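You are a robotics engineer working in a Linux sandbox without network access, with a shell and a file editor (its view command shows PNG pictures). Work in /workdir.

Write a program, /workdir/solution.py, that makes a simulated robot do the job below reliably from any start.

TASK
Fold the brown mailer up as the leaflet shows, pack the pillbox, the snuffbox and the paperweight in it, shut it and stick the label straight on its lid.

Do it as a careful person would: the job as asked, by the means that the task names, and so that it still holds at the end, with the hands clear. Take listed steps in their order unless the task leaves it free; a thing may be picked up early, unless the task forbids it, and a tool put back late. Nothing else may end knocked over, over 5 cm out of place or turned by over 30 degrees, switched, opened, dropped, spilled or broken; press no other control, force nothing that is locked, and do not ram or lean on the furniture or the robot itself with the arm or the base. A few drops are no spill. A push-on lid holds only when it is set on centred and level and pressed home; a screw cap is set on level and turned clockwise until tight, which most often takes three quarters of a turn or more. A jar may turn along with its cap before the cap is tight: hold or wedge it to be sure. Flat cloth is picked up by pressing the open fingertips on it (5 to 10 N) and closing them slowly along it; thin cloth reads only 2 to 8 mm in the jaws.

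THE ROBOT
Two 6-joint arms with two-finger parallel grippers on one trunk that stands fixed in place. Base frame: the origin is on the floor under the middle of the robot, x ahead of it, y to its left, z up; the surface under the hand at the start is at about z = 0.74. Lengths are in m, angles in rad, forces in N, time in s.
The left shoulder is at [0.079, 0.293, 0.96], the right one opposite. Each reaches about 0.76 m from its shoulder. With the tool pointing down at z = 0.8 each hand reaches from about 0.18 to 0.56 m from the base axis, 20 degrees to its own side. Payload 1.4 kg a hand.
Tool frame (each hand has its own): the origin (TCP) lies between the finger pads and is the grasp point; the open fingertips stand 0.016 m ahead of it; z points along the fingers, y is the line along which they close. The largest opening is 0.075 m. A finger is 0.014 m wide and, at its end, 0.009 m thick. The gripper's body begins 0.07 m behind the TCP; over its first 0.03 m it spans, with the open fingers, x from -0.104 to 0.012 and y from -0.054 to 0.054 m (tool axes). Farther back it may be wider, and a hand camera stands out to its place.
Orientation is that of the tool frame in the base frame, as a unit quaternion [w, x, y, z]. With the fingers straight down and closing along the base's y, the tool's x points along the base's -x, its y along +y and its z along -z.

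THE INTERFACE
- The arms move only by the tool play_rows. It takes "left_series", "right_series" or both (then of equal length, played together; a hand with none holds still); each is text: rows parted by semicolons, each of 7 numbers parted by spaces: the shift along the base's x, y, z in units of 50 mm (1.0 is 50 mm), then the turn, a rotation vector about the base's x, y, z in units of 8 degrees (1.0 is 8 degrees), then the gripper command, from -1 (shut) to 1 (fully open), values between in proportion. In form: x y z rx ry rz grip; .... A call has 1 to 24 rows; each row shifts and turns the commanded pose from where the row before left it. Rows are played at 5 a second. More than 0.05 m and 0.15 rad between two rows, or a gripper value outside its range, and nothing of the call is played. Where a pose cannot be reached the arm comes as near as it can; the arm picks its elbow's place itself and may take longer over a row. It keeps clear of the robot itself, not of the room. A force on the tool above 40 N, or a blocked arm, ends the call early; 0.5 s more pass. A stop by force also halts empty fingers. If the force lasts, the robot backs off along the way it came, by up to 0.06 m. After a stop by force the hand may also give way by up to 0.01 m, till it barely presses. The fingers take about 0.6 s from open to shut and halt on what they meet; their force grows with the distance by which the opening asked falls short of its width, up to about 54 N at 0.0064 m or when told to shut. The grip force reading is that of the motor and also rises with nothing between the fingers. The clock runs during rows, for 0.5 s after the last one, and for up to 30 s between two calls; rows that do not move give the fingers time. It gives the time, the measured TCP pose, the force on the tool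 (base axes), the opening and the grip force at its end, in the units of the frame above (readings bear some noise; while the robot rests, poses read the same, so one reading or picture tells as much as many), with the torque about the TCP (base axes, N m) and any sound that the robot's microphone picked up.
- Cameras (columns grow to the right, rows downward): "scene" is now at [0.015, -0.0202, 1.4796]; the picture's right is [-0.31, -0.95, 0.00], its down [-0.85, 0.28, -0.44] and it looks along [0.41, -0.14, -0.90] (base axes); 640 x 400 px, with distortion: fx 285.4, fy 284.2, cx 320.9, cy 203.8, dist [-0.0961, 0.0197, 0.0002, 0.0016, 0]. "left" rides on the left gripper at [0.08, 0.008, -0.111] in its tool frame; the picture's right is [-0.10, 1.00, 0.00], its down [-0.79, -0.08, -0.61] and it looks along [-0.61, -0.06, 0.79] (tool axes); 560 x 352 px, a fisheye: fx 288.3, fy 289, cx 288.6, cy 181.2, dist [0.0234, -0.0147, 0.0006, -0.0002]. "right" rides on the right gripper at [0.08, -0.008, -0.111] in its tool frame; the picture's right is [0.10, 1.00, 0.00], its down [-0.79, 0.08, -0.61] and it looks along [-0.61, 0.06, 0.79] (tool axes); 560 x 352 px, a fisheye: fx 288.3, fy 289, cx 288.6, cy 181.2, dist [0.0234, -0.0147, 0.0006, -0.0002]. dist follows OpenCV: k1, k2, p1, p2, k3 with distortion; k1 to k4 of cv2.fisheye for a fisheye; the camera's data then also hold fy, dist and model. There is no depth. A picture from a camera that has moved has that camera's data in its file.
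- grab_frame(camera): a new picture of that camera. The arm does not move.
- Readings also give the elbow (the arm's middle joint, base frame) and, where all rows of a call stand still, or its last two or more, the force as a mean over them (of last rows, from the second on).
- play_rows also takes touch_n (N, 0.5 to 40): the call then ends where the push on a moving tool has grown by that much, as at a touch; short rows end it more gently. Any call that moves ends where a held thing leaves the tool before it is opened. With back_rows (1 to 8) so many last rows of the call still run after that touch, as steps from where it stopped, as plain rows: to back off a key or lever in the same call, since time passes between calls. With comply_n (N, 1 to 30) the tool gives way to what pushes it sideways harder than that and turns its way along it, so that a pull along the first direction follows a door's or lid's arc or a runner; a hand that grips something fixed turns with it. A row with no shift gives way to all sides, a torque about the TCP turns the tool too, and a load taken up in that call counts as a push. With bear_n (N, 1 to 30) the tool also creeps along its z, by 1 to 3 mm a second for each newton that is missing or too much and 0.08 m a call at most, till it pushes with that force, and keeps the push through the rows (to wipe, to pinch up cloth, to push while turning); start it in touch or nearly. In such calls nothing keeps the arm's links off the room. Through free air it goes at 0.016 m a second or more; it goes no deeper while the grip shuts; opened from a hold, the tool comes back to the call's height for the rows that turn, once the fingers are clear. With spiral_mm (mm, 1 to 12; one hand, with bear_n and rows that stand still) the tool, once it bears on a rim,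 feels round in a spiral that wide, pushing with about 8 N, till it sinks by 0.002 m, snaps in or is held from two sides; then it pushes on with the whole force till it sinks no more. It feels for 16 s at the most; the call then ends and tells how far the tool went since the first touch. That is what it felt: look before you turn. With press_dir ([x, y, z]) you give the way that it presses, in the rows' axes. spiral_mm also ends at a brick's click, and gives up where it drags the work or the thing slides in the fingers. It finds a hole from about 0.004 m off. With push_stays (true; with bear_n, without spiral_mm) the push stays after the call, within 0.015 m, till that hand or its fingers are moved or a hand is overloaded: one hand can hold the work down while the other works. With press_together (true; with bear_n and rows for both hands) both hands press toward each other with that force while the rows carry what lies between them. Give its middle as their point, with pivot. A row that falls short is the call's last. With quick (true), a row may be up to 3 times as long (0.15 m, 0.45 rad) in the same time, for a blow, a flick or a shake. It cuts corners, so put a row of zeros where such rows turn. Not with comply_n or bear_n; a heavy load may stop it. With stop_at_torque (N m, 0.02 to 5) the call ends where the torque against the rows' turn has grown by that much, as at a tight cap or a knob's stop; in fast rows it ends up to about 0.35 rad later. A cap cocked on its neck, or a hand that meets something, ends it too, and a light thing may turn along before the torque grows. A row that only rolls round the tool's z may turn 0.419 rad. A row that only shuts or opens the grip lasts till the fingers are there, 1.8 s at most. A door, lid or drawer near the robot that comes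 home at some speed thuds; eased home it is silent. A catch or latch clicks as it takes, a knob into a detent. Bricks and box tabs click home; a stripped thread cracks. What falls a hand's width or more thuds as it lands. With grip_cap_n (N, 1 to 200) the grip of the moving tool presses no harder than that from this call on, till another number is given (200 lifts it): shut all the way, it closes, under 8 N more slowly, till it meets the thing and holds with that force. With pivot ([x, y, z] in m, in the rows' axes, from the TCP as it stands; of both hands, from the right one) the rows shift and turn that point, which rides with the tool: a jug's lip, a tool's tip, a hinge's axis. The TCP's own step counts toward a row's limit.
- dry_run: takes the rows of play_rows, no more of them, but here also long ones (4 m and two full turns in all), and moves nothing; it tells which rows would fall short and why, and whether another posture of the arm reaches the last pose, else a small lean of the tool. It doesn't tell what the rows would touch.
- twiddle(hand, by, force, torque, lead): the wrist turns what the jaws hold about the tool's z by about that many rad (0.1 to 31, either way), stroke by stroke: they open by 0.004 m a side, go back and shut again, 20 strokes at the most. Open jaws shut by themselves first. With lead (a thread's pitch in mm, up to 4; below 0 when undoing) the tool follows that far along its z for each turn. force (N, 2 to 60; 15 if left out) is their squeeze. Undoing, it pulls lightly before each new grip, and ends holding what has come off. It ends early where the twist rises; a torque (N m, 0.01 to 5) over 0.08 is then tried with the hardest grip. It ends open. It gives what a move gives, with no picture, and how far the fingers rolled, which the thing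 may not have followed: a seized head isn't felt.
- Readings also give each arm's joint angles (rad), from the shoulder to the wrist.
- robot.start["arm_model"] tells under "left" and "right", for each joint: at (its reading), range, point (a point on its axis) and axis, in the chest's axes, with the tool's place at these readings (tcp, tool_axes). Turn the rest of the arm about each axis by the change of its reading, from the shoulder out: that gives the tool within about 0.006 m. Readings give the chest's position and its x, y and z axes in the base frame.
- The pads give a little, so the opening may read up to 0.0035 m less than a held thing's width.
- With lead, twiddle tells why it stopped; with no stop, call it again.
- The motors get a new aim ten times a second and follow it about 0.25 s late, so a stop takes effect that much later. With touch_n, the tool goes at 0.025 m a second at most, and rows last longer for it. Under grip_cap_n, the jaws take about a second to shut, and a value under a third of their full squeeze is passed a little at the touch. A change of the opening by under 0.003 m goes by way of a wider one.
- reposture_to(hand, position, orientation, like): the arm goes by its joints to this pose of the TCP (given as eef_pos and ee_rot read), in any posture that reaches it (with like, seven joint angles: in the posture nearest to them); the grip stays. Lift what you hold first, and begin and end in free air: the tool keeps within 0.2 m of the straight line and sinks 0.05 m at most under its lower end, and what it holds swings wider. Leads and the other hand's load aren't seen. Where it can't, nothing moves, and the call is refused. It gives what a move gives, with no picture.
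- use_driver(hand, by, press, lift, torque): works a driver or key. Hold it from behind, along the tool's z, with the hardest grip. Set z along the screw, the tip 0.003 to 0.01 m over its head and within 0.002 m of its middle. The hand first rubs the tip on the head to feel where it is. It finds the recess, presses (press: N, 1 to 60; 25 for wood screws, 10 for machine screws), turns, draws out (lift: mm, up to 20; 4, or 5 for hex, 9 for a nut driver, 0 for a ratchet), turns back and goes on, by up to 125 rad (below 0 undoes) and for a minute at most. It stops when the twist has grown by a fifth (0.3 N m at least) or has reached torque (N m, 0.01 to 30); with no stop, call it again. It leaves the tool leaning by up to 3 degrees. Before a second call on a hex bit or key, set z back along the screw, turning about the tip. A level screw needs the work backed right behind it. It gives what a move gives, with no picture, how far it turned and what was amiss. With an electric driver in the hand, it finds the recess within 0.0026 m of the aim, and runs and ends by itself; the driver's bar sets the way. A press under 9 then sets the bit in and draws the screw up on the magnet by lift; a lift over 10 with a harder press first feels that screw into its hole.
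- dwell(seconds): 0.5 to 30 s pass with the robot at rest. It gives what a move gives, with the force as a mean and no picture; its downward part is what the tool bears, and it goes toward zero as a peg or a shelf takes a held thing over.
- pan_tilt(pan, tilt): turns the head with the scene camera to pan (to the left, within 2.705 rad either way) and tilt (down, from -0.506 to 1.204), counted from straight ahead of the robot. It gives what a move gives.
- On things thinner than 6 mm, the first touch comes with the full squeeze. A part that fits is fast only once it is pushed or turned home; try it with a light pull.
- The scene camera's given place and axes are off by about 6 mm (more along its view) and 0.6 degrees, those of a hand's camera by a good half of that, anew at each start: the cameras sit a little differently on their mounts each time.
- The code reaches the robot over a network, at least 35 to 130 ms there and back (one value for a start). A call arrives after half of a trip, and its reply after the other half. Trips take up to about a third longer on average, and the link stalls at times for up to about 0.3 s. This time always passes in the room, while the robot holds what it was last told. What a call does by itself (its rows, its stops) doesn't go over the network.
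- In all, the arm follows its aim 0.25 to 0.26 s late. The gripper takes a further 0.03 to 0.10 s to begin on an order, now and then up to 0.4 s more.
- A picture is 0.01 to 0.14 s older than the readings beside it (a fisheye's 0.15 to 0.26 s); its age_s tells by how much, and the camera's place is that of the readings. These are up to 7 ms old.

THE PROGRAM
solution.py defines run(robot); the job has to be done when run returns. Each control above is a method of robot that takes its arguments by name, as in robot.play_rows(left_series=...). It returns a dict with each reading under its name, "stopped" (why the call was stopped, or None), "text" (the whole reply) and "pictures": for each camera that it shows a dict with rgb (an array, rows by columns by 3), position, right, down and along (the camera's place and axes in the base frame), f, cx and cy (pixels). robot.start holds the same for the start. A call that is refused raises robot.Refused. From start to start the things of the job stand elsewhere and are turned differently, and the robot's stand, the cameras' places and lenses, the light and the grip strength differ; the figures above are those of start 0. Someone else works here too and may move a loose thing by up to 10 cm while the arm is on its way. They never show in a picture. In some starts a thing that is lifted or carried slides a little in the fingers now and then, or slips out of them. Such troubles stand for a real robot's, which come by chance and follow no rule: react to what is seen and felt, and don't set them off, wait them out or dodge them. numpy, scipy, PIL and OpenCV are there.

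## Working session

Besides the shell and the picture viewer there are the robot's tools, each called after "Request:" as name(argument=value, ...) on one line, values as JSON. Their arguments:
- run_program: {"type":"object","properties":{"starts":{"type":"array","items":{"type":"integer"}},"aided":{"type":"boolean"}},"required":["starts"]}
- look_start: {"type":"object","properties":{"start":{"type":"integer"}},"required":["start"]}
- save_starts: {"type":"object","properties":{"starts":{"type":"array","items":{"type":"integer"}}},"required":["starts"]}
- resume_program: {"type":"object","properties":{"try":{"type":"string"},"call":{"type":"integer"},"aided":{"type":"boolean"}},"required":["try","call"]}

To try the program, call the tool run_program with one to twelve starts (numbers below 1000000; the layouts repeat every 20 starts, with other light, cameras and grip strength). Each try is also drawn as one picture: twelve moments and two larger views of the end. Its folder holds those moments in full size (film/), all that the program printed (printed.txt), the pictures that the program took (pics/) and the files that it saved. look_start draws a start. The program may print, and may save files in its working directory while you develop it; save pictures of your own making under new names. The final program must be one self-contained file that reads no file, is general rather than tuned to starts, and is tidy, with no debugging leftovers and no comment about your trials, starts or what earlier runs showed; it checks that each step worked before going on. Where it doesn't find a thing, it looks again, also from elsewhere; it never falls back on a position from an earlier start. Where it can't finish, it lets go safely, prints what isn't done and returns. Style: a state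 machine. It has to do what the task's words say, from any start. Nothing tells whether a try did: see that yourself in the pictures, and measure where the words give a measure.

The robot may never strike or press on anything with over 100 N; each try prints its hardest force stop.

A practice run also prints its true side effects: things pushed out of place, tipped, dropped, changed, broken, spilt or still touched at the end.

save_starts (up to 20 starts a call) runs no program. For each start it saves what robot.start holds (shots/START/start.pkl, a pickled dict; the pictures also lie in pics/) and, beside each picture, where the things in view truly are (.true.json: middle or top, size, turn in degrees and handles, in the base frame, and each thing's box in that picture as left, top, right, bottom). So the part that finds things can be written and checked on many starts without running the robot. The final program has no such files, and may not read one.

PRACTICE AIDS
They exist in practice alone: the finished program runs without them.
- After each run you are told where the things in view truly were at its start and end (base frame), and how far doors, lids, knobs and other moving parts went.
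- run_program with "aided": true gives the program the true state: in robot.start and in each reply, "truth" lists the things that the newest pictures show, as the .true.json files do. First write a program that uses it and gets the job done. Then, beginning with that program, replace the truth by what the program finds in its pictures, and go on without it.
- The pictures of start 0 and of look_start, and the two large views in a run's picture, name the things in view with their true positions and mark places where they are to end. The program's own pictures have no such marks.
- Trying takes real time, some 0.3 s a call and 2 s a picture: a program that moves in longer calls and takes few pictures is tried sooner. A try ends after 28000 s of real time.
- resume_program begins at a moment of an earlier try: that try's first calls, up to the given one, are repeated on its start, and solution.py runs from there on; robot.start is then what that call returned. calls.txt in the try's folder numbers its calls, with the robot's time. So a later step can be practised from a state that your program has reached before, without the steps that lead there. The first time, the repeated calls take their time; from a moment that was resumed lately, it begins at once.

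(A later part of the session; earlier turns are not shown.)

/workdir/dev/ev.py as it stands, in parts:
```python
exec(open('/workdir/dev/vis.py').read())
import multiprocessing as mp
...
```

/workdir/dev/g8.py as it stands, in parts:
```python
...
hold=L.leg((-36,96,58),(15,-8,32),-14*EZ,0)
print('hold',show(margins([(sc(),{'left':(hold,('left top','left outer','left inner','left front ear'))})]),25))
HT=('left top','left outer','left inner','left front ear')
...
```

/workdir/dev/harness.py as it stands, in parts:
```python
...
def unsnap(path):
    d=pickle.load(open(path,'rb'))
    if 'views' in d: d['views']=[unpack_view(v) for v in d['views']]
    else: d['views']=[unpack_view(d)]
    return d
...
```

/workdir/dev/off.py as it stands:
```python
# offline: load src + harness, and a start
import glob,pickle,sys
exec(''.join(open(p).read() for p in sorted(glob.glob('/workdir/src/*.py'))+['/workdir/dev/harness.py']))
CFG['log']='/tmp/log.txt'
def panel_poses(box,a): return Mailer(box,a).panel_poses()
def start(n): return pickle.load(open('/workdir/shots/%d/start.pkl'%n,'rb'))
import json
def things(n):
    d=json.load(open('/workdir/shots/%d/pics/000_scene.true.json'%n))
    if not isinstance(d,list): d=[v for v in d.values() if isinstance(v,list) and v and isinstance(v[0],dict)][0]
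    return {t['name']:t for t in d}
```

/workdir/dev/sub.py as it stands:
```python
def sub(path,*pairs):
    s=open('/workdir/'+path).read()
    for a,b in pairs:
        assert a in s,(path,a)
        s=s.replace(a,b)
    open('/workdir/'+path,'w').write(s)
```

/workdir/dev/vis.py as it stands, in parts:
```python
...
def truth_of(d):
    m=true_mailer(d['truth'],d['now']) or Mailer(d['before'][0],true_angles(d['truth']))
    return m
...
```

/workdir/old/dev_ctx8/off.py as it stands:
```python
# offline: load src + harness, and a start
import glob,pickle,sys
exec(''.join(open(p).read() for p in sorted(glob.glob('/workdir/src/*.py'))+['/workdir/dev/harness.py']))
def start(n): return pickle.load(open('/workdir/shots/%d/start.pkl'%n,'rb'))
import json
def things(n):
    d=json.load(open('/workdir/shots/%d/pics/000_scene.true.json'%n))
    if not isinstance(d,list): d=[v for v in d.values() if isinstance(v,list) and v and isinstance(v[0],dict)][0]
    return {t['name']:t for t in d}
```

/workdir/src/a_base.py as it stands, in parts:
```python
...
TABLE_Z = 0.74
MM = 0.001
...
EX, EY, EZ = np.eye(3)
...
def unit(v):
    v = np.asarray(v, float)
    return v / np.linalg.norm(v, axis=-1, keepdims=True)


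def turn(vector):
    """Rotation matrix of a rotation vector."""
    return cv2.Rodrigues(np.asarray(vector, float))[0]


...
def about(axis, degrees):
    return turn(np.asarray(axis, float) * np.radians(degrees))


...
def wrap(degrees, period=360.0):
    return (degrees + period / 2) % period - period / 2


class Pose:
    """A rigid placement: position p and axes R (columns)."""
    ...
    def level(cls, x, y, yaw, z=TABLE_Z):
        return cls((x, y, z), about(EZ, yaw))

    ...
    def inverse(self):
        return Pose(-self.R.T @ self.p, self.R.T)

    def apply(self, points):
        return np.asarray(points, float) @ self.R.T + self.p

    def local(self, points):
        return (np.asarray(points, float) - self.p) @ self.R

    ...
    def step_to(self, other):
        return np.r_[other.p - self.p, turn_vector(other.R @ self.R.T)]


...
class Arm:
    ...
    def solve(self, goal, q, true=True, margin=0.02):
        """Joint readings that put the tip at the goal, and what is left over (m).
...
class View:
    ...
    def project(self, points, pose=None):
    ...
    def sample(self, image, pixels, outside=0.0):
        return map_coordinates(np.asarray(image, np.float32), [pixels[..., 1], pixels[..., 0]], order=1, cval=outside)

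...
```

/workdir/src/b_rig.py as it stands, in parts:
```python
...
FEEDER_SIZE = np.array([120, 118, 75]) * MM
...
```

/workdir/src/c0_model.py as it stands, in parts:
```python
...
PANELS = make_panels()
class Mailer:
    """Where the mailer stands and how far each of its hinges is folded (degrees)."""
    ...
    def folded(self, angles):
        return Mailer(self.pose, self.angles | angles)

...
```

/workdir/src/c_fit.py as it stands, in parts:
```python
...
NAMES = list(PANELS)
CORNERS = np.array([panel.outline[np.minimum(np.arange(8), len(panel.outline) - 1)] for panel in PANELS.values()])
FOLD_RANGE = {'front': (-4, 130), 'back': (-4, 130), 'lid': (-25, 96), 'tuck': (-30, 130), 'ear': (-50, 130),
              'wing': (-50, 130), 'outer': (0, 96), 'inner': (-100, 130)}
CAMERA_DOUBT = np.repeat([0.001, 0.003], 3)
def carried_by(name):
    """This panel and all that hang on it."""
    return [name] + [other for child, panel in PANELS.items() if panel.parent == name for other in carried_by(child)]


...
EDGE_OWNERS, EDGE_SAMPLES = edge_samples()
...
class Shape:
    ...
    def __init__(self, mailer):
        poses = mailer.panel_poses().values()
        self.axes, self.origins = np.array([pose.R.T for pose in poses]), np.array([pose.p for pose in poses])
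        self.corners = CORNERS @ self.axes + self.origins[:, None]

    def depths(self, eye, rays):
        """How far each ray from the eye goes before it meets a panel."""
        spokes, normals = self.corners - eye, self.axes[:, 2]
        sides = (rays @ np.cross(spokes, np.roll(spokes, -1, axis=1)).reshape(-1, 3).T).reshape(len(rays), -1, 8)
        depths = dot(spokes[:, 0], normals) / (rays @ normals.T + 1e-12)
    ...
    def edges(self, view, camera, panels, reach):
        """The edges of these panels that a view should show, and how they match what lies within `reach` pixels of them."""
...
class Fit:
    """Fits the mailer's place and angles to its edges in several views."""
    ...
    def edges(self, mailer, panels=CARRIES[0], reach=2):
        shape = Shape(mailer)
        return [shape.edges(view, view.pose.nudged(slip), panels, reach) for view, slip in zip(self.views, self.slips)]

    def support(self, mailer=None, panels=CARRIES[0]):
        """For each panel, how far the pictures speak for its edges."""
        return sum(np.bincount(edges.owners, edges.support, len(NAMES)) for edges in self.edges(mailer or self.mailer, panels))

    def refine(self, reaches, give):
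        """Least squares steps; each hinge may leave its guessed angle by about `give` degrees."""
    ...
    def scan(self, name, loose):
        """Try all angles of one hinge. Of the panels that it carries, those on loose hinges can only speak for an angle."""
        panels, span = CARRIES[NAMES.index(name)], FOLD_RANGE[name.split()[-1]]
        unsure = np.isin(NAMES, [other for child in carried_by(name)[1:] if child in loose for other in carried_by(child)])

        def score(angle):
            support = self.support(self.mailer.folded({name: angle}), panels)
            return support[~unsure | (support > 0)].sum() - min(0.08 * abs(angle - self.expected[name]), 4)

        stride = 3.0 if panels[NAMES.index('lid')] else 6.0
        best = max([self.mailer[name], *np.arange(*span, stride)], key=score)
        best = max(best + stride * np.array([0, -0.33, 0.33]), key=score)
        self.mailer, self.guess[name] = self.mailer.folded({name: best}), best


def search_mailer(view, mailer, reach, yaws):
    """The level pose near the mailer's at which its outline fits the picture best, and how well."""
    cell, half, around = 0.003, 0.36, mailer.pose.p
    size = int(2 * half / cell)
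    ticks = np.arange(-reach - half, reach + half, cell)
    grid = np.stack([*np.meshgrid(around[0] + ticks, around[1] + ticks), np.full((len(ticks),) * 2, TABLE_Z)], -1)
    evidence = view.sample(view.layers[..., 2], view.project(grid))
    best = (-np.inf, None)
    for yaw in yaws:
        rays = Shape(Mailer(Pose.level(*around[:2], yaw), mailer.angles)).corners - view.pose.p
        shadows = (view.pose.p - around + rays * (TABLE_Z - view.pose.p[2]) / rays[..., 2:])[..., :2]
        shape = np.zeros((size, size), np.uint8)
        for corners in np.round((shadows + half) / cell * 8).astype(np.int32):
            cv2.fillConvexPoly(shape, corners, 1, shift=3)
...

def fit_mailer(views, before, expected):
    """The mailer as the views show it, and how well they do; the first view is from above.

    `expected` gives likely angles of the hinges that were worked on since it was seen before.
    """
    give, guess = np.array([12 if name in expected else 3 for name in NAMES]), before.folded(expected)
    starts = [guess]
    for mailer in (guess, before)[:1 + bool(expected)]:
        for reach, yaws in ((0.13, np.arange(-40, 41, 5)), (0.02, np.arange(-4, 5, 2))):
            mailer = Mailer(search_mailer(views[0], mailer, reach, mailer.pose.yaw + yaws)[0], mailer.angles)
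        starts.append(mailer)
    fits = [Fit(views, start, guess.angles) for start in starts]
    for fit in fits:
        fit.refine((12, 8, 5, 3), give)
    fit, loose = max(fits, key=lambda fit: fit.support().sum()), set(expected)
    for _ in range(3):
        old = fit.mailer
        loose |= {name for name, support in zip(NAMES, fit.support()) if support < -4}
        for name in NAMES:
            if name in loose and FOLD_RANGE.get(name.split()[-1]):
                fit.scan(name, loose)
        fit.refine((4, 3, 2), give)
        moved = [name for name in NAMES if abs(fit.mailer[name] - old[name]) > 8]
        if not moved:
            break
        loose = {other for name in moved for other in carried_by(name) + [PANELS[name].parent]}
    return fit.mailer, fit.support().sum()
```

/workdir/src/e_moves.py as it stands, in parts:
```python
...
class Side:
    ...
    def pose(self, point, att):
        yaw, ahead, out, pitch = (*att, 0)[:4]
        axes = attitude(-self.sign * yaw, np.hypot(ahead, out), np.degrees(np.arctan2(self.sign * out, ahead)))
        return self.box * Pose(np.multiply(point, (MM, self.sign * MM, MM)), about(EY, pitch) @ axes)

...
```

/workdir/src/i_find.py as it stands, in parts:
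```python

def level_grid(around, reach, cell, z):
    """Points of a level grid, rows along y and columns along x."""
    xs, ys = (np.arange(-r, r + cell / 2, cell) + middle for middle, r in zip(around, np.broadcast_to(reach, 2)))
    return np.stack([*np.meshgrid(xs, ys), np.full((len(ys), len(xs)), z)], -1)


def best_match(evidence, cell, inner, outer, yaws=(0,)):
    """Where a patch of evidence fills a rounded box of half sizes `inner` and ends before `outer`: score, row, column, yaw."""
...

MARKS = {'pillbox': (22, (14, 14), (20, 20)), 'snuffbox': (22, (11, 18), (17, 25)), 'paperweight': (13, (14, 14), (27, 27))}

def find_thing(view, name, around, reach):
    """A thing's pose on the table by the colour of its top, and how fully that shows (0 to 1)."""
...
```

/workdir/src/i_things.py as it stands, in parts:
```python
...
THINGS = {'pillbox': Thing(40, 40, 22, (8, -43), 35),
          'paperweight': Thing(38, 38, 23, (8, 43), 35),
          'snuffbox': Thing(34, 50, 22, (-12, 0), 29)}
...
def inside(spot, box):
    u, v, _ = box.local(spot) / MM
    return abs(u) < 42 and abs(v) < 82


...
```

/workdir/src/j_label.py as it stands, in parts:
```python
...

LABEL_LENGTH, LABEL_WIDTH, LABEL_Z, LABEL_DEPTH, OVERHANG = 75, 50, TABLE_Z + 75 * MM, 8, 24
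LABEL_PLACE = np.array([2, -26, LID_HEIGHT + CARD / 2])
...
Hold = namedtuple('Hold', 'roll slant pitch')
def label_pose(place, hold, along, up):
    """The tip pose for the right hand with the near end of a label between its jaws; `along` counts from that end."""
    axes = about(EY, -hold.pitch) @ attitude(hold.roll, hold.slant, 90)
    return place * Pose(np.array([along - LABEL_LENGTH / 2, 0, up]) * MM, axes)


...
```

```bash
cd /workdir; grep -A1 -H "passed its limit\|was blocked" runs/08[468]_*/log.txt | grep -v "^--" | sed -E 's/runs.//; s/.log.txt.//; s/ +/ /g; s/\(the readings are.*\[.stopped/.../; s/; the commanded pose is now the measured one//g; s/\|.*//' | cut -c1-210; grep -h -A1 "out of reach" runs/08[68]_*/log.txt | grep -v "^--" | sed -E 's/ +/ /g; s/\|.*//; s/hand out of reach, approached as far as the arm can//' | paste - - | cut -c1-190
```

```text
084_start0 [call 109] stopped in row 2 (left hand): the force on the tool passed its limit at 40 N ... in row 2 (left hand): the force on the tool passed its limit at 40 N (the readings are from after the stop)
084_start0 111 shift_thing:5 STOP l[290 437 -1] d[ 5 0 13] g46 
084_start0 [call 280] stopped in row 1 (left hand): the force on the tool passed its limit at 40 N ... in row 1 (left hand): the force on the tool passed its limit at 40 N (the readings are from after the stop)
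084_start0 282 lock_side:7 STOP r[ 7 89 36] d[ 0 -1 0] g8 
084_start0 [call 518] stopped in row 19 (left hand): the force on the tool passed its limit at 40 N ... in row 19 (left hand): the force on the tool passed its limit at 40 N (the readings are from after the sto
084_start0 520 press_label:8 STOP l[ 4 -21 57] d[0 0 0] g4 
086_start31 [call 473] stopped in row 1 (right hand): the arm was blocked ['stopped in row 1 (right hand): the arm was blocked']
086_start31 475 shut_lid:13 STOP r[ 7 -5 118] d[-1 1 -2] g31 
086_start31 [call 476] stopped in row 6 (right hand): the arm was blocked ['stopped in row 6 (right hand): the arm was blocked']
086_start31 478 shut_lid:13 STOP r[-19 -2 84] d[-1 1 -2] g30 
086_start35 [call 112] stopped in row 4 (left hand): the force on the tool passed its limit at 40 N ... in row 4 (left hand): the force on the tool passed its limit at 40 N (the readings are from after the stop
086_start35 114 drag_blank:17 STOP l[-33 245 3] d[0 1 0] g0 r[-28 -82 4] d[0 0 0] g0 
086_start35 [call 454] stopped in row 1 (right hand): the arm was blocked (hand on something outside) ['stopped in row 1 (right hand): the arm was blocked (hand on something outside)']
086_start35 456 shut_lid:13 STOP r[-12 3 84] d[0 0 0] g30 
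086_start35 [call 457] stopped in row 4 (right hand): the arm was blocked ['stopped in row 4 (right hand): the arm was blocked']
086_start35 459 shut_lid:13 STOP r[-12 2 86] d[-1 0 -1] g30 
088_start22 [call 495] stopped in row 3 (left hand): the force on the tool passed its limit at 40 N ... in row 3 (left hand): the force on the tool passed its limit at 40 N (the readings are from after the stop
088_start22 497 tuck_in:13 STOP r[-13 2 97] d[1 1 0] g33 
088_start24 [call 553] stopped in row 20 (left hand): the force on the tool passed its limit at 40 N ... in row 20 (left hand): the force on the tool passed its limit at 40 N (the readings are from after the st
088_start24 555 press_label:8 STOP l[ 4 -22 57] d[0 0 0] g4 
088_start26 [call 483] stopped in row 7 (left hand): the force on the tool passed its limit at 40 N ... in row 7 (left hand): the force on the tool passed its limit at 40 N (the readings are from after the stop
088_start26 485 tuck_in:10 STOP r[-46 -3 53] d[1 1 0] g33 
088_start26 [call 532] stopped in row 24 (left hand): the force on the tool passed its limit at 40 N ... in row 24 (left hand): the force on the tool passed its limit at 40 N (the readings are from after the st
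088_start26 534 press_label:8 STOP l[ -6 -21 57] d[0 0 0] g3 
088_start28 [call 276] stopped in row 7 (left hand): the force on the tool passed its limit at 40 N ... in row 7 (left hand): the force on the tool passed its limit at 40 N (the readings are from after the stop
088_start28 278 leave_floor:2 STOP l[ 3 37 9] d[1 0 0] g0 
088_start33 [call 256] stopped in row 10 (left hand): the force on the tool passed its limit at 40 N ... in row 10 (left hand): the force on the tool passed its limit at 40 N (the readings are from after the st
088_start33 258 crease_side:10 STOP r[ 16 189 57] d[0 0 0] g0 l[ 6 41 8] d[0 0 0] g0 
088_start37 [call 519] stopped in row 19 (left hand): the force on the tool passed its limit at 40 N ... in row 19 (left hand): the force on the tool passed its limit at 40 N (the readings are from after the st
088_start37 521 press_label:8 STOP l[ 3 -23 58] d[0 0 0] g4 
088_start52 [call 540] stopped in row 24 (left hand): the force on the tool passed its limit at 40 N ... in row 24 (left hand): the force on the tool passed its limit at 40 N (the readings are from after the st
088_start52 542 press_label:8 STOP l[ 20 -22 58] d[0 0 0] g4 
 [call 331] None ["left : row 1 (row 1: the arm can't take that pose from this posture; short by 0.0 m and 0.087 rad)"]	 331 lock_side:17 STOP l[14 89 35] d[-11 7 -9] g16 
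 [call 477] None ["right : row 1 (row 1: the arm would meet the robot's body; short by 0.02 m and 0.07 rad)"]	 477 shut_lid:13 STOP r[-11 10 82] d[-17 -5 -9] g31 
 [call 478] None ["right : row 1 (row 1: the arm would meet the robot's body; short by 0.022 m and 0.087 rad)"]	 478 shut_lid:13 STOP r[-11 10 82] d[-17 -5 -9] g31 
 [call 479] None ["right : row 1 (row 1: the arm would meet the robot's body; short by 0.009 m and 0.035 rad)"]	 479 shut_lid:13 STOP r[-11 10 82] d[-17 -5 -9] g31 
 [call 493] None ["right : row 6 (row 6: the arm would meet the robot's body; short by 0.006 m and 0.052 rad)"]	 493 shut_lid:9 STOP r[ -3 -19 110] d[-23 24 -32] g29 
 [call 494] None ["right : row 1 (row 1: the arm would meet the robot's body; short by 0.024 m and 0.07 rad)"]	 494 shut_lid:13 STOP r[ -4 -19 109] d[-23 24 -36] g29 
 [call 495] None ["right : row 1 (row 1: the arm would meet the robot's body; short by 0.018 m and 0.07 rad)"]	 495 shut_lid:13 STOP r[ -4 -17 108] d[-24 22 -35] g30 
 [call 496] None ["right : row 1 (row 1: the arm would meet the robot's body; short by 0.014 m and 0.052 rad)"]	 496 shut_lid:13 STOP r[ -4 -17 108] d[-24 22 -35] g30 
 [call 293] None ["left : row 11 (row 11: the arm would meet the robot's body; short by 0.019 m and 0.122 rad)"]	 293 crease_side:4 STOP l[ 4 137 146] d[-12 66 -43] g0 
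 [call 294] None ["left : row 6 (row 6: the arm would meet the robot's body; short by 0.004 m and 0.017 rad)"]	 294 crease_side:6 STOP l[ -5 199 75] d[ 2 16 -15] g0 r[-6 37 2] d[5 2 1] g0 
 [call 297] None ["left : row 8 (row 8: the arm would meet the robot's body; short by 0.012 m and 0.052 rad)"]	 297 crease_side:12 STOP l[ 0 203 70] d[ 2 20 -31] g0 r[-6 37 2] d[5 2 1] g0 
 [call 174] None ["right : row 18 (row 18: the arm would meet the robot's body; short by 0.007 m and 0.0 rad)"]	 174 lift_front:10 STOP r[-97 68 42] d[ 1 -3 -4] g49 
 [call 520] None ["right : row 21 (row 21: the arm would meet the robot's body; short by 0.005 m and 0.0 rad)"]	 520 take_label:4 STOP r[-278 112 98] d[ 0 1 -5] g39 
```

```bash
cd /workdir; grep -h "^== " runs/088_start33/log.txt | sed -n '11,30p' | cut -c1-200; grep -h -A8 "nudge_walls:5" runs/088_start33/log.txt | sed -E 's/ +/ /g' | cut -c1-110; grep -rh -i "fall short\|would fall\|every row\|all rows" runs/*/printed.txt runs/*/calls.txt 2>/dev/null | head -3 | cut -c1-300; for r in runs/08[68]_*; do echo -n "$(basename $r) "; grep "^== fold_ears\|^== fold_sides" $r/log.txt | head -3 | tail -2 | sed -E 's/.*(F=[0-9]+ B=[0-9]+).*/\1/' | tr '\n' ' '; grep "^== raise_front" $r/log.txt | sed -E 's/.*(F=[0-9]+ B=[0-9]+).*/\1/' | tr '\n' ' '; grep -h "press_over" $r/log.txt | sed -E 's/.* F=([0-9]+).*/\1/' | grep -E '^[0-9]+$' | sort -n | tail -1; done
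```

```text
== raise_back_wall from call 141 t=239 real=436: B=27 lid=6 tuck=1 LBe=-22 RBe=-22 Rw=1 | (300.3 86.0 -2.0)
== raise_back_wall from call 153 t=276 real=496: B=89 lid=6 tuck=1 LBe=-25 RBe=-25 Rw=2 | (301.3 85.3 -1.6)
== make_room from call 165 t=289 real=521: B=89 lid=6 tuck=1 LBe=-25 RBe=-25 Rw=2 | (409.1 94.0 -1.2)
== lift_front_wall from call 173 t=327 real=586: F=49 B=80 lid=4 tuck=1 LBe=-19 RBe=-20 Rw=1 | (407.0 93.1 -0.9)
== raise_front_wall from call 191 t=361 real=645: F=84 B=80 lid=4 tuck=1 LBe=-19 RBe=-20 Rw=1 | (407.8 93.0 -0.6)
== fold_ears from call 204 t=408 real=726: F=78 B=81 lid=4 tuck=1 LBe=-19 RFe=77 RBe=84 Rw=1 | (407.2 93.0 -0.6)
== fold_ears from call 221 t=454 real=811: F=78 B=79 lid=4 tuck=1 LFe=86 LBe=89 RFe=77 RBe=84 Rw=1 | (405.9 92.0 -0.3)
== fold_sides from call 238 t=480 real=853: F=84 B=90 lid=5 tuck=-2 LFe=86 LBe=89 RFe=77 RBe=84 Rw=2 | (406.0 92.0 -0.3)
== fold_sides from call 252 t=504 real=886: F=84 B=89 lid=5 tuck=-2 LFe=86 LBe=89 RFe=77 RBe=84 | (412.0 95.2 3.3)
== fold_sides from call 266 t=528 real=923: F=84 B=89 lid=5 tuck=-1 LFe=86 LBe=89 RFe=77 RBe=84 Rt=18 | (413.0 95.1 3.7)
== fold_sides from call 278 t=553 real=971: F=80 B=88 lid=5 tuck=-1 LFe=86 LBe=89 RFe=77 RBe=84 Ro=44 Rt=19 Ri=1 | (406.0 107.9 0.7)
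== fold_sides from call 290 t=594 real=1053: F=81 B=87 lid=5 tuck=-1 LFe=86 LBe=88 RFe=80 RBe=84 Ro=52 Rt=40 Ri=67 | (406.0 107.3 -4.4)
== fold_sides from call 315 t=634 real=1134: F=84 B=85 lid=5 tuck=-1 LFe=86 LBe=88 RFe=82 RBe=84 Ro=52 Rt=40 Ri=70 | (410.0 104.7 -9.1)
== fold_sides from call 340 t=670 real=1199: F=84 B=85 lid=5 tuck=-1 LFe=85 LBe=88 RFe=82 RBe=84 Ro=52 Rt=40 Ri=70 | (412.0 100.0 -14.8)
== fold_sides from call 362 t=710 real=1266: F=84 B=85 lid=5 tuck=-1 LFe=85 LBe=88 RFe=82 RBe=84 Ro=52 Rt=40 Ri=70 | (420.0 97.1 -21.0)
== fold_sides from call 387 t=751 real=1317: F=84 B=85 lid=5 tuck=-1 LFe=85 LBe=88 RFe=82 RBe=84 Ro=52 Rt=40 Ri=70 | (424.9 92.9 -27.9)
== fold_sides from call 409 t=792 real=1377: F=84 B=85 lid=5 tuck=-1 LFe=85 LBe=88 RFe=82 RBe=84 Ro=52 Rt=40 Ri=70 | (425.0 90.0 -31.4)
every row is in reach
right hand would fall short: row 1 (row 1: the arm would meet the other arm; short by 0.027 m and 0.0 rad; no clear posture reaches the last pose from here; it does with the tool turned by [0.262, 0.0, 0.0] rad about the base axes)
right hand would fall short: row 1 (row 1: the arm would meet the other arm; short by 0.077 m and 0.0 rad; no clear posture reaches the last pose from here; it does with the tool turned by [0.524, 0.0, 0.0] rad about the base axes)
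086_start21 F=82 B=77 F=87 B=88 F=86 B=70 140
086_start23 F=81 B=81 F=87 B=91 F=87 B=76 140
086_start29 F=82 B=77 F=88 B=82 F=87 B=73 140
086_start30 F=84 B=80 F=88 B=90 F=88 B=76 140
086_start31 F=83 B=80 F=88 B=89 F=88 B=71 140
086_start32 F=82 B=77 F=88 B=88 F=87 B=75 140
086_start35 F=83 B=80 F=87 B=91 F=87 B=75 140
086_start39 F=82 B=81 F=87 B=91 F=87 B=78 141
088_start22 F=84 B=77 F=88 B=91 F=87 B=77 140
088_start24 F=83 B=78 F=87 B=92 F=87 B=77 140
088_start25 088_start26 F=83 B=79 F=88 B=90 F=87 B=78 140
088_start27 F=81 B=80 F=86 B=90 F=86 B=75 139
088_start28 F=82 B=79 F=87 B=89 F=87 B=72 140
088_start33 F=78 B=79 F=84 B=90 F=84 B=80 139
088_start34 F=78 B=74 F=85 B=74 F=84 B=76 138
088_start36 F=82 B=80 F=87 B=90 F=87 B=74 140
088_start37 F=82 B=80 F=87 B=90 F=87 B=77 140
088_start38 F=82 B=81 F=86 B=90 F=86 B=75 140
088_start52 F=82 B=78 F=86 B=89 F=86 B=71 140
```

```bash
cd /workdir; for r in runs/08[68]_*; do echo -n "$(basename $r | cut -c1-3,10-) "; grep "^== fold_ears" $r/log.txt | tail -1 | grep -o "[LR][FB]e=[0-9]*" | tr '\n' ' '; echo -n "| "; grep "^== fold_sides" $r/log.txt | sed -E 's/.*(F=[0-9]+).*\((.*)\).*/\1/' | tr '\n' ' '; echo -n "| "; grep "^== fold_sides" $r/log.txt | tail -1| grep -o "(.*)" ; done; grep -h "^== " runs/088_start34/log.txt | sed -n '7,22p' | cut -c1-170
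```

```text
08621 LFe=89 LBe=86 RFe=84 RBe=85 | F=87 F=87 F=86 F=85 F=85 F=85 F=85 F=86 | (412.1 142.3 3.1)
08623 LFe=91 LBe=90 RFe=89 RBe=91 | F=87 F=87 F=87 F=87 F=87 F=87 F=87 | (406.9 -1.4 1.9)
08629 LFe=88 LBe=88 RFe=86 RBe=90 | F=88 F=88 F=87 F=87 F=85 F=85 F=85 F=85 | (415.7 154.3 -4.4)
08630 LFe=88 LBe=87 RFe=90 RBe=89 | F=88 F=88 F=88 F=88 F=88 F=88 F=88 | (433.0 15.2 2.4)
08631 LFe=92 LBe=89 RFe=88 RBe=89 | F=88 F=88 F=88 F=88 F=88 F=88 F=88 | (418.2 -12.7 3.4)
08632 LFe=89 LBe=87 RFe=80 RBe=85 | F=88 F=88 F=83 F=84 F=84 F=84 F=85 | (414.3 124.8 1.5)
08635 LFe=89 LBe=91 RFe=89 RBe=88 | F=87 F=87 F=87 F=87 F=86 F=86 F=86 | (422.4 7.0 -0.3)
08639 LFe=89 LBe=91 RFe=87 RBe=90 | F=87 F=87 F=87 F=87 F=87 F=87 F=87 | (398.3 2.0 2.8)
08822 LFe=83 LBe=87 RFe=88 RBe=90 | F=88 F=88 F=88 F=88 F=88 F=87 F=87 | (410.0 22.4 0.0)
08824 LFe=83 LBe=89 RFe=90 RBe=89 | F=87 F=87 F=87 F=87 F=87 F=87 F=87 | (426.1 2.3 2.3)
08825 | | 08826 LFe=91 LBe=92 RFe=87 RBe=89 | F=88 F=88 F=87 F=87 F=87 F=87 F=87 | (400.7 49.0 3.4)
08827 LFe=88 LBe=90 RFe=88 RBe=87 | F=86 F=86 F=86 F=86 F=86 F=86 F=86 F=87 | (418.6 24.9 4.5)
08828 LFe=89 LBe=88 RFe=85 RBe=88 | F=87 F=87 F=87 F=81 | (366.7 180.1 60.2)
08833 LFe=86 LBe=89 RFe=77 RBe=84 | F=84 F=84 F=84 F=80 F=81 F=84 F=84 F=84 F=84 F=84 | (425.0 90.0 -31.4)
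08834 LFe=88 LBe=84 RFe=83 RBe=84 | F=85 F=85 F=83 F=82 F=82 | (480.3 241.2 -15.1)
08836 LFe=88 LBe=88 RFe=86 RBe=87 | F=87 F=87 F=87 F=86 F=86 F=86 F=86 | (415.6 33.4 1.5)
08837 LFe=89 LBe=90 RFe=89 RBe=89 | F=87 F=87 F=87 F=87 F=87 F=87 F=87 | (409.2 41.8 2.2)
08838 LFe=86 LBe=89 RFe=81 RBe=86 | F=86 F=86 F=84 F=84 F=84 F=84 F=84 | (408.0 0.2 2.4)
08852 LFe=87 LBe=88 RFe=84 RBe=86 | F=86 F=86 F=86 F=86 F=86 F=86 F=86 | (417.0 137.4 0.0)
== centre_blank from call 88 t=128 real=274:  | (303.0 116.6 1.8)
== lift_back_wall from call 96 t=162 real=330: B=27 Rw=1 | (303.0 116.0 1.6)
== raise_back_wall from call 111 t=199 real=391: B=149 lid=2 LBe=-20 RBe=-20 Rw=1 | (303.3 116.0 1.7)
== make_room from call 123 t=212 real=418: F=1 B=149 LBe=-20 Lw=-1 RBe=-19 Rw=-36 | (380.1 144.1 -11.1)
== make_room from call 131 t=224 real=442: F=1 B=149 LBe=-20 Lw=-1 RBe=-19 Rw=-36 | (403.3 125.2 -2.4)
== lift_front_wall from call 139 t=261 real=497: F=41 B=75 LBe=-15 Lw=-1 RBe=-15 Rw=-36 | (421.1 127.0 -2.5)
== raise_front_wall from call 157 t=296 real=555: F=84 B=76 LFe=-1 LBe=-15 RFe=-1 RBe=-15 Rw=-36 | (443.1 130.6 4.3)
== fold_ears from call 170 t=342 real=643: F=82 B=80 LBe=-15 RFe=83 RBe=84 Rw=-36 | (442.1 130.7 4.1)
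== fold_ears from call 187 t=389 real=728: F=78 B=74 LFe=88 LBe=84 RFe=83 RBe=84 Rw=-35 | (442.0 130.7 4.0)
== fold_sides from call 204 t=415 real=771: F=85 B=74 LFe=88 LBe=84 RFe=83 RBe=84 Rw=-36 | (442.3 130.7 4.2)
== fold_sides from call 218 t=438 real=819: F=85 B=74 LFe=88 LBe=84 RFe=82 RBe=84 Rw=-36 Rt=19 Ri=3 | (444.0 142.2 3.7)
== fold_sides from call 230 t=464 real=867: F=83 B=74 LFe=88 LBe=84 RFe=83 RBe=84 Rw=-36 Ro=45 Rt=19 Ri=3 | (438.0 153.0 0.7)
== fold_sides from call 242 t=504 real=939: F=82 B=79 LFe=88 LBe=84 RFe=83 RBe=84 Rw=-36 Ro=52 Rt=32 Ri=72 | (444.0 151.9 -5.3)
== fold_sides from call 267 t=538 real=1007: F=82 B=88 LFe=87 LBe=84 RFe=78 RBe=85 Rw=-36 Ro=38 Rt=18 Ri=71 | (480.3 241.2 -15.1)
```

```bash
cd /workdir; grep -h "^label" runs/08[468]_*/printed.txt | cut -c1-100; python3 - <<'E'
exec(open('dev/sub.py').read())
sub('src/c_fit.py',
("""FOLD_RANGE = {'front': (-4, 130), 'back': (-4, 130), 'lid': (-25, 96), 'tuck': (-30, 130), 'ear': (-50, 130),
              'wing': (-50, 130), 'outer': (0, 96), 'inner': (-100, 130)}""",
"""FOLD_RANGE = {'front': (-4, 130), 'back': (-4, 160), 'lid': (-25, 96), 'tuck': (-54, 130), 'ear': (-50, 110),
              'wing': (-50, 98), 'outer': (0, 96), 'inner': (-100, 130)}
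WELL_SEEN = 120"""),
("""        self.corners = CORNERS @ self.axes + self.origins[:, None]
""","""        self.corners = CORNERS @ self.axes + self.origins[:, None]

    def outline(self):
        \"\"\"Points along all panels' edges.\"\"\"
        return (EDGE_SAMPLES[:, :1] @ self.axes[EDGE_OWNERS])[:, 0] + self.origins[EDGE_OWNERS]
"""),
("""        self.mailer, self.guess[name] = self.mailer.folded({name: best}), best
""","""        self.mailer, self.guess[name] = self.mailer.folded({name: best}), best

    def settle(self, loose, fixed, give):
        \"\"\"Scan the loose hinges and those that the pictures speak against, till none of them moves.\"\"\"
        for _ in range(3):
            old = self.mailer
            loose = (loose | {name for name, support in zip(NAMES, self.support()) if support < -4}) - set(fixed)
            for name in NAMES:
                if name in loose and FOLD_RANGE.get(name.split()[-1]):
                    self.scan(name, loose)
            self.refine((4, 3, 2), give)
            moved = [name for name in NAMES if abs(self.mailer[name] - old[name]) > 8]
            if not moved:
                break
            loose = {other for name in moved for other in carried_by(name) + [PANELS[name].parent]}
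"""))
s=open('src/c_fit.py').read()
s=s[:s.index('def fit_mailer')]+'''def fit_mailer(views, before, expected, fixed):
    """The mailer as the views show it, and how well they do; the first view is from above.

    `expected` gives likely angles of the hinges that were worked on since it was seen before, `fixed` those that can't have moved.
    """
    give = np.array([0.3 if name in fixed else 12 if name in expected else 3 for name in NAMES])
    guess = before.folded(expected | fixed)
    starts = [guess]
    for mailer in (guess, before.folded(fixed))[:1 + bool(expected)]:
        for reach, yaws in ((0.13, np.arange(-40, 41, 5)), (0.02, np.arange(-4, 5, 2))):
            mailer = Mailer(search_mailer(views[0], mailer, reach, mailer.pose.yaw + yaws)[0], mailer.angles)
        starts.append(mailer)
    fits, best = [Fit(views, start, guess.angles) for start in starts], (None, -np.inf)
    for fit in fits:
        fit.refine((12, 8, 5, 3), give)
    for fit in sorted(fits, key=lambda fit: -fit.support().sum()) + [Fit(views, guess, guess.angles)]:
        fit.settle(set(expected), fixed, give)
        best = max(best, (fit.mailer, fit.support().sum()), key=lambda found: found[1])
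        if best[1] > WELL_SEEN:
            break
    return best
'''
open('src/c_fit.py','w').write(s)
sub('src/i_find.py',("'paperweight': (13,","'paperweight': (7,"),
("\n\ndef level_grid","\n\n# --------------------------------------- things and label in pictures\n\ndef level_grid"))
open('src/i_find.py','a').write('''

LABEL_LENGTH, LABEL_WIDTH, LABEL_Z = 75, 50, TABLE_Z + FEEDER_SIZE[2]


def fit_label(view, label):
    """The label's pose, set right within its own plane by its bright edges, and the share of them that shows."""
    half = np.array([LABEL_LENGTH, LABEL_WIDTH, 0]) / 2
    outward = np.repeat([EX, -EX, EY, -EY], [9, 9, 13, 13], axis=0)
    along = np.concatenate([np.linspace(-0.85, 0.85, count) for count in (9, 9, 13, 13)])
    points = half * (outward + along[:, None] * np.cross(EZ, outward))
    J = np.c_[outward[:, :2], np.cross(points, outward)[:, 2], np.ones(len(points))]
    for reach in (8, 5, 3):
        offsets = np.arange(-reach - 2, reach + 2.1, 0.25)
        light = view.sample(view.light, view.project(label.apply((points[:, None] + offsets[:, None] * outward[:, None]) * MM)), np.nan)
        drop = np.nan_to_num(light[:, :-16] - light[:, 16:]) * (light[:, :-16] > 430)
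        top = (drop - 0.8 * drop.max(axis=1, keepdims=True)).clip(0) + 1e-9
        miss, clear, step = top @ offsets[8:-8] / top.sum(axis=1), drop.max(axis=1) > 90, np.zeros(4)
        for width in (reach, 2, 1):
            robust = J.T * clear / (1 + ((miss - J @ step) / width) ** 2)
            step = np.linalg.solve(robust @ J + np.diag([0.01, 0.01, 10, 3]), robust @ miss)
        label = label * Pose((step[0] * MM, step[1] * MM, 0), turn(step[2] * EZ))
    return label, np.mean(clear & (np.abs(miss - J @ step) < 1.5))


def find_label(view, around, reach, z=LABEL_Z):
    """The pose of a label that lies level at this height, and how fully it shows (0 to 1)."""
    cell = 0.002
    grid = level_grid(around, reach, cell, z)
    white = view.sample((view.light > 450) & (np.abs(view.red) < 0.04) & (np.abs(view.yellow) < 0.06), view.project(grid))
    white = cv2.morphologyEx(white, cv2.MORPH_CLOSE, np.ones((5, 5)))
    filled, row, column, yaw = best_match(white, cell, (0.033, 0.021), (0.042, 0.030), range(-80, 81, 8))
    label, edged = fit_label(view, Pose.level(*grid[row, column, :2], yaw, z))
    return label, min(filled + 0.1, edged)
''')
sub('src/j_label.py',("LABEL_LENGTH, LABEL_WIDTH, LABEL_Z, LABEL_DEPTH, OVERHANG = 75, 50, TABLE_Z + 75 * MM, 8, 24","LABEL_DEPTH, OVERHANG = 8, 24"))
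E
cat > /tmp/l2.py <<'E'
exec(open('/workdir/dev/vis.py').read())
def rep(tag,v,t,around,reach,z=LABEL_Z):
    L=Pose.level(*t['centre'][:2],t['yaw']+90,z); t0=time.process_time(); P,s=find_label(v,around,reach,z); e=L.step_to(P)
    return '%s %.2f (%.0f %.0f %.1f)'%(tag,s,e[0]*1000,e[1]*1000,np.degrees(e[5]))
for r in sorted(glob.glob('/workdir/runs/08[468]*')):
    out=[r[-11:].replace('_start','/')]
    for kind,k,n in (('blank',0,-1),('feeder',0,0),('label',0,0),('held',2,0)):
        fs=sorted(glob.glob(r+'/snap*_%s.pkl'%kind))
        if not fs: continue
        d=unsnap(fs[n]); t=unsnap(sorted(glob.glob(r+'/snap*_feeder.pkl') or fs)[0])['truth'].get('label')
        if not t: continue
        out.append(rep(kind[0],d['views'][k],t,*(((0.38,-0.38),(0.22,0.24)) if kind in('blank','feeder') else (t['centre'][:2],0.07))))
    fs=sorted(glob.glob(r+'/snap*_survey.pkl'))
    if fs:
        d=unsnap(fs[-1]); t=d['truth']['label']
        if t['centre'][2]<0.8: out+=[rep('lid',v,t,t['centre'][:2],0.07,0.7974) for v in d['views']]
    print(' '.join(out))
E
OMP_NUM_THREADS=1 python3 /tmp/l2.py
```

```text
label [  3. -29.  56.] -1 3 Hold(roll=-90, slant=0, pitch=55)
label [  2. -24.  56.] 0 3 Hold(roll=-90, slant=0, pitch=55)
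label [  0. -26.  56.] 1 3 Hold(roll=90, slant=15, pitch=55)
label [  0. -28.  56.] 0 3 Hold(roll=-90, slant=0, pitch=55)
label [  2. -25.  56.] -1 2 Hold(roll=-90, slant=0, pitch=55)
label [-267. -135.   75.] -65 0 Hold(roll=90, slant=0, pitch=25)
/084/0 b 1.00 (0 0 0.2) f 0.89 (1 0 0.3) l 1.00 (1 0 0.4) lid 1.00 (0 1 -0.3) lid 1.00 (-1 4 -1.7) lid 0.95 (-1 -1 1.7)
084/12 b 1.00 (-1 -0 0.3) f 0.20 (4 4 -7.0)
/084/3 b 0.75 (0 -0 -0.7) f 1.00 (-0 0 -0.6)
086/21 b 1.00 (-0 -0 -0.2) f 0.18 (-19 -4 101.0)
086/23 b 0.70 (0 -1 -0.9) f 1.00 (0 0 -0.5)
086/29 b 1.00 (0 -1 0.3) f 1.00 (-1 1 0.6)
086/30 b 0.84 (-1 -0 -0.4) f 0.66 (-1 1 -0.1) l 1.00 (-1 -1 -0.2)
086/31 b 0.61 (-0 1 0.3) f 0.70 (0 -1 -0.1)
086/32 b 1.00 (-1 -1 0.3) f 0.43 (0 2 0.7)
086/35 b 1.00 (-0 -0 -0.3) f 1.00 (-1 -0 -0.1)
086/39 b 1.00 (0 0 -0.1) f 0.98 (1 1 -0.0)
088/22 b 1.00 (1 -1 -0.4) f 0.57 (135 160 -7.2) l 1.00 (2 -0 0.1) h 0.26 (-10 29 -76.1) lid 1.00 (-0 1 -0.5) lid 1.00 (-2 0 -2.2) lid 0.98 (-1 0 1.8)
088/24 b 1.00 (-0 0 0.1) f 0.84 (1 1 0.3) l 1.00 (2 2 0.5) h 0.00 (32 -40 -102.0) lid 1.00 (-1 0 -0.2) lid 1.00 (-2 3 -2.0) lid 0.86 (-1 -0 1.9)
088/25 b 0.91 (0 -1 0.1)
088/26 b 1.00 (-0 -1 0.1) f 1.00 (1 1 0.4) l 1.00 (1 1 0.2) h 0.30 (28 39 -39.7) lid 1.00 (-0 0 -1.2) lid 1.00 (-2 2 -2.9) lid 0.89 (-0 -1 1.2)
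088/27 b 1.00 (-0 -1 -0.1) f 1.00 (1 2 0.4)
088/28 b 1.00 (1 -0 0.5) f 1.00 (1 1 0.5)
088/33 b 1.00 (0 -1 0.1) f 1.00 (0 2 0.6)
088/34 b 1.00 (1 -1 -0.4) f 1.00 (1 1 0.1)
088/36 b 1.00 (-0 -2 -0.0) f 1.00 (-0 -0 0.1) l 1.00 (-1 -1 0.3) h 0.00 (66 52 -78.0) lid 1.00 (-1 -0 -0.9) lid 1.00 (-3 1 -2.8) lid 1.00 (-1 -2 1.2)
088/37 b 1.00 (-0 1 -0.8) f 1.00 (-0 1 -0.3) l 1.00 (1 1 -0.3) h 0.16 (-61 29 -82.8) lid 1.00 (-1 -0 -0.6) lid 1.00 (-3 1 -2.5) lid 0.93 (-1 -2 1.3)
088/38 b 1.00 (0 -1 -0.3) f 0.91 (0 1 0.1)
088/52 b 1.00 (-1 -1 0.2) f 0.36 (1 3 -1.9) l 1.00 (-1 1 0.3) h 0.18 (43 -48 41.3)
```

```bash
cd /workdir; cat > /tmp/l3.py <<'E'
exec(open('/workdir/dev/vis.py').read())
for f in sorted(glob.glob('/workdir/runs/08[468]*/snap*_held.pkl')):
    d=unsnap(f); hold=Hold(*d['hold'])._replace(pitch=55); tip=Pose(*d['hands']['right'][:2]); t=d['truth']['label']
    grip=label_pose(Pose(),hold,LABEL_LENGTH/2,0).inverse()
    P=tip*grip*Pose((0,0,0),about(EY,38))*Pose(((LABEL_LENGTH/2-LABEL_DEPTH)*MM,0,0))
    out=[f.split('/')[-2],(P.local(t['centre'])/MM).round(),t['tilt'],round(wrap(t['yaw']+90-P.yaw))]
    for v in d['views'][::2]:
        Q,s=fit_label(v,P); Q,s=fit_label(v,Q); e=P.inverse()*Q; out.append('%s %.2f (%.0f %.0f %.1f)'%(v.name,s,e.p[0]*1000,e.p[1]*1000,e.yaw))
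    print(*out)
E
OMP_NUM_THREADS=1 python3 /tmp/l3.py
cat > /tmp/t1.py <<'E'
exec(open('/workdir/dev/vis.py').read())
R={}
for f in sorted(glob.glob('/workdir/runs/08[8]*/snap*_close.pkl')):
    d=unsnap(f); n=d['name']; t=d['truth'][n]; v=d['views'][0]; P,s=find_thing(v,n,np.add(t['centre'][:2],(0.004,-0.003)),0.12)
    e=P.p[:2]-t['centre'][:2]; a=unit(np.subtract(t['centre'],v.pose.p)[:2]); R.setdefault(n,[]).append([e@a*1000,np.cross(np.r_[a,0],np.r_[e,0])[2]*1000,wrap(P.yaw-t['yaw'],180)*(n=='snuffbox'),s*100])
for f in sorted(glob.glob('/workdir/runs/08[8]*/snap*_survey.pkl')):
    d=unsnap(f); m=truth_of(d)
    if m['left outer']<80 or m['left wing']>30: continue
    for n in THINGS:
        t=d['truth'][n]; k='in' if inside(np.array(t['centre']),m.pose) else 'out'
        for v in d['views']:
            P,s=find_thing(v,n,(0.47,0.25),(0.31,0.36)); e=(P.p[:2]-t['centre'][:2])*1000
            R.setdefault((n,k,v.name),[]).append([*e,0,s*100] if s>0.6 else [np.nan]*3+[s*100])
for k,v in R.items():
    v=np.array(v); print(k,len(v),'found',np.isfinite(v[:,0]).sum(),np.nanpercentile(v,[0,50,100],axis=0).T.round().tolist() if np.isfinite(v[:,0]).any() else '')
E
OMP_NUM_THREADS=1 python3 /tmp/t1.py
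```

```text
088_start22 [-1. -3. -1.] 39 -1 left 0.66 (-3 -2 -0.3) scene 0.66 (-1 -3 0.1)
088_start24 [-1.  1. -1.] 39 0 left 0.61 (-4 6 -0.7) scene 0.64 (-4 1 -0.3)
088_start26 [-3.  0.  1.] 39 1 left 0.52 (-4 1 1.6) scene 0.52 (-3 -1 0.1)
088_start36 [-2. -3.  1.] 39 0 left 0.75 (-3 -3 -0.7) scene 0.59 (0 -5 -0.0)
088_start37 [-2. -1. -1.] 39 -1 left 0.59 (-6 3 0.5) scene 0.36 (-2 -2 -0.4)
088_start52 [-184. -110. -191.] 0 -65 left 0.00 (0 0 0.0) scene 0.00 (0 0 0.0)
pillbox 20 found 20 [[-5.0, -2.0, 3.0], [-1.0, 0.0, 2.0], [0.0, -0.0, 0.0], [98.0, 100.0, 100.0]]
snuffbox 17 found 17 [[-4.0, -0.0, 3.0], [-1.0, 0.0, 2.0], [-2.0, -0.0, 1.0], [100.0, 100.0, 100.0]]
paperweight 21 found 21 [[-0.0, 2.0, 8.0], [-2.0, 1.0, 2.0], [0.0, 0.0, 0.0], [77.0, 100.0, 100.0]]
('pillbox', 'out', 'scene') 9 found 8 [[-3.0, 0.0, 1.0], [1.0, 1.0, 3.0], [0.0, 0.0, 0.0], [0.0, 100.0, 100.0]]
('pillbox', 'out', 'left') 9 found 7 [[-1.0, 0.0, 1.0], [0.0, 1.0, 2.0], [0.0, 0.0, 0.0], [42.0, 100.0, 100.0]]
('pillbox', 'out', 'right') 9 found 8 [[-3.0, -2.0, -1.0], [-6.0, -3.0, -2.0], [0.0, 0.0, 0.0], [0.0, 93.0, 100.0]]
('paperweight', 'out', 'scene') 20 found 11 [[-0.0, 0.0, 1.0], [0.0, 0.0, 1.0], [0.0, 0.0, 0.0], [22.0, 91.0, 100.0]]
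('paperweight', 'out', 'left') 20 found 19 [[-0.0, 1.0, 8.0], [-1.0, 2.0, 3.0], [0.0, 0.0, 0.0], [59.0, 100.0, 100.0]]
('paperweight', 'out', 'right') 20 found 17 [[-108.0, -1.0, 50.0], [-4.0, 1.0, 219.0], [0.0, 0.0, 0.0], [58.0, 78.0, 100.0]]
('snuffbox', 'out', 'scene') 28 found 19 [[-1.0, 0.0, 1.0], [0.0, 1.0, 1.0], [0.0, 0.0, 0.0], [0.0, 98.0, 100.0]]
('snuffbox', 'out', 'left') 28 found 27 [[-2.0, -1.0, 2.0], [-0.0, 1.0, 2.0], [0.0, 0.0, 0.0], [0.0, 100.0, 100.0]]
('snuffbox', 'out', 'right') 28 found 21 [[-6.0, -2.0, 2.0], [-2.0, -0.0, 3.0], [0.0, 0.0, 0.0], [0.0, 74.0, 92.0]]
('pillbox', 'in', 'scene') 35 found 35 [[3.0, 4.0, 5.0], [-1.0, 0.0, 1.0], [0.0, 0.0, 0.0], [98.0, 100.0, 100.0]]
('pillbox', 'in', 'left') 35 found 35 [[-0.0, 2.0, 4.0], [-6.0, -3.0, -1.0], [0.0, 0.0, 0.0], [100.0, 100.0, 100.0]]
('pillbox', 'in', 'right') 35 found 35 [[-0.0, 2.0, 4.0], [-0.0, 3.0, 4.0], [0.0, 0.0, 0.0], [100.0, 100.0, 100.0]]
('paperweight', 'in', 'scene') 24 found 24 [[1.0, 2.0, 3.0], [-1.0, 1.0, 1.0], [0.0, 0.0, 0.0], [88.0, 100.0, 100.0]]
('paperweight', 'in', 'left') 24 found 24 [[0.0, 2.0, 309.0], [-17.0, -4.0, 381.0], [0.0, 0.0, 0.0], [79.0, 100.0, 100.0]]
('paperweight', 'in', 'right') 24 found 24 [[-0.0, 2.0, 56.0], [2.0, 4.0, 279.0], [0.0, 0.0, 0.0], [68.0, 100.0, 100.0]]
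('snuffbox', 'in', 'scene') 16 found 16 [[1.0, 2.0, 3.0], [-1.0, 0.0, 1.0], [0.0, 0.0, 0.0], [98.0, 99.0, 100.0]]
('snuffbox', 'in', 'left') 16 found 16 [[-0.0, 1.0, 3.0], [-4.0, -2.0, -1.0], [0.0, 0.0, 0.0], [99.0, 100.0, 100.0]]
('snuffbox', 'in', 'right') 16 found 16 [[-0.0, 2.0, 2.0], [0.0, 2.0, 3.0], [0.0, 0.0, 0.0], [99.0, 100.0, 100.0]]
```

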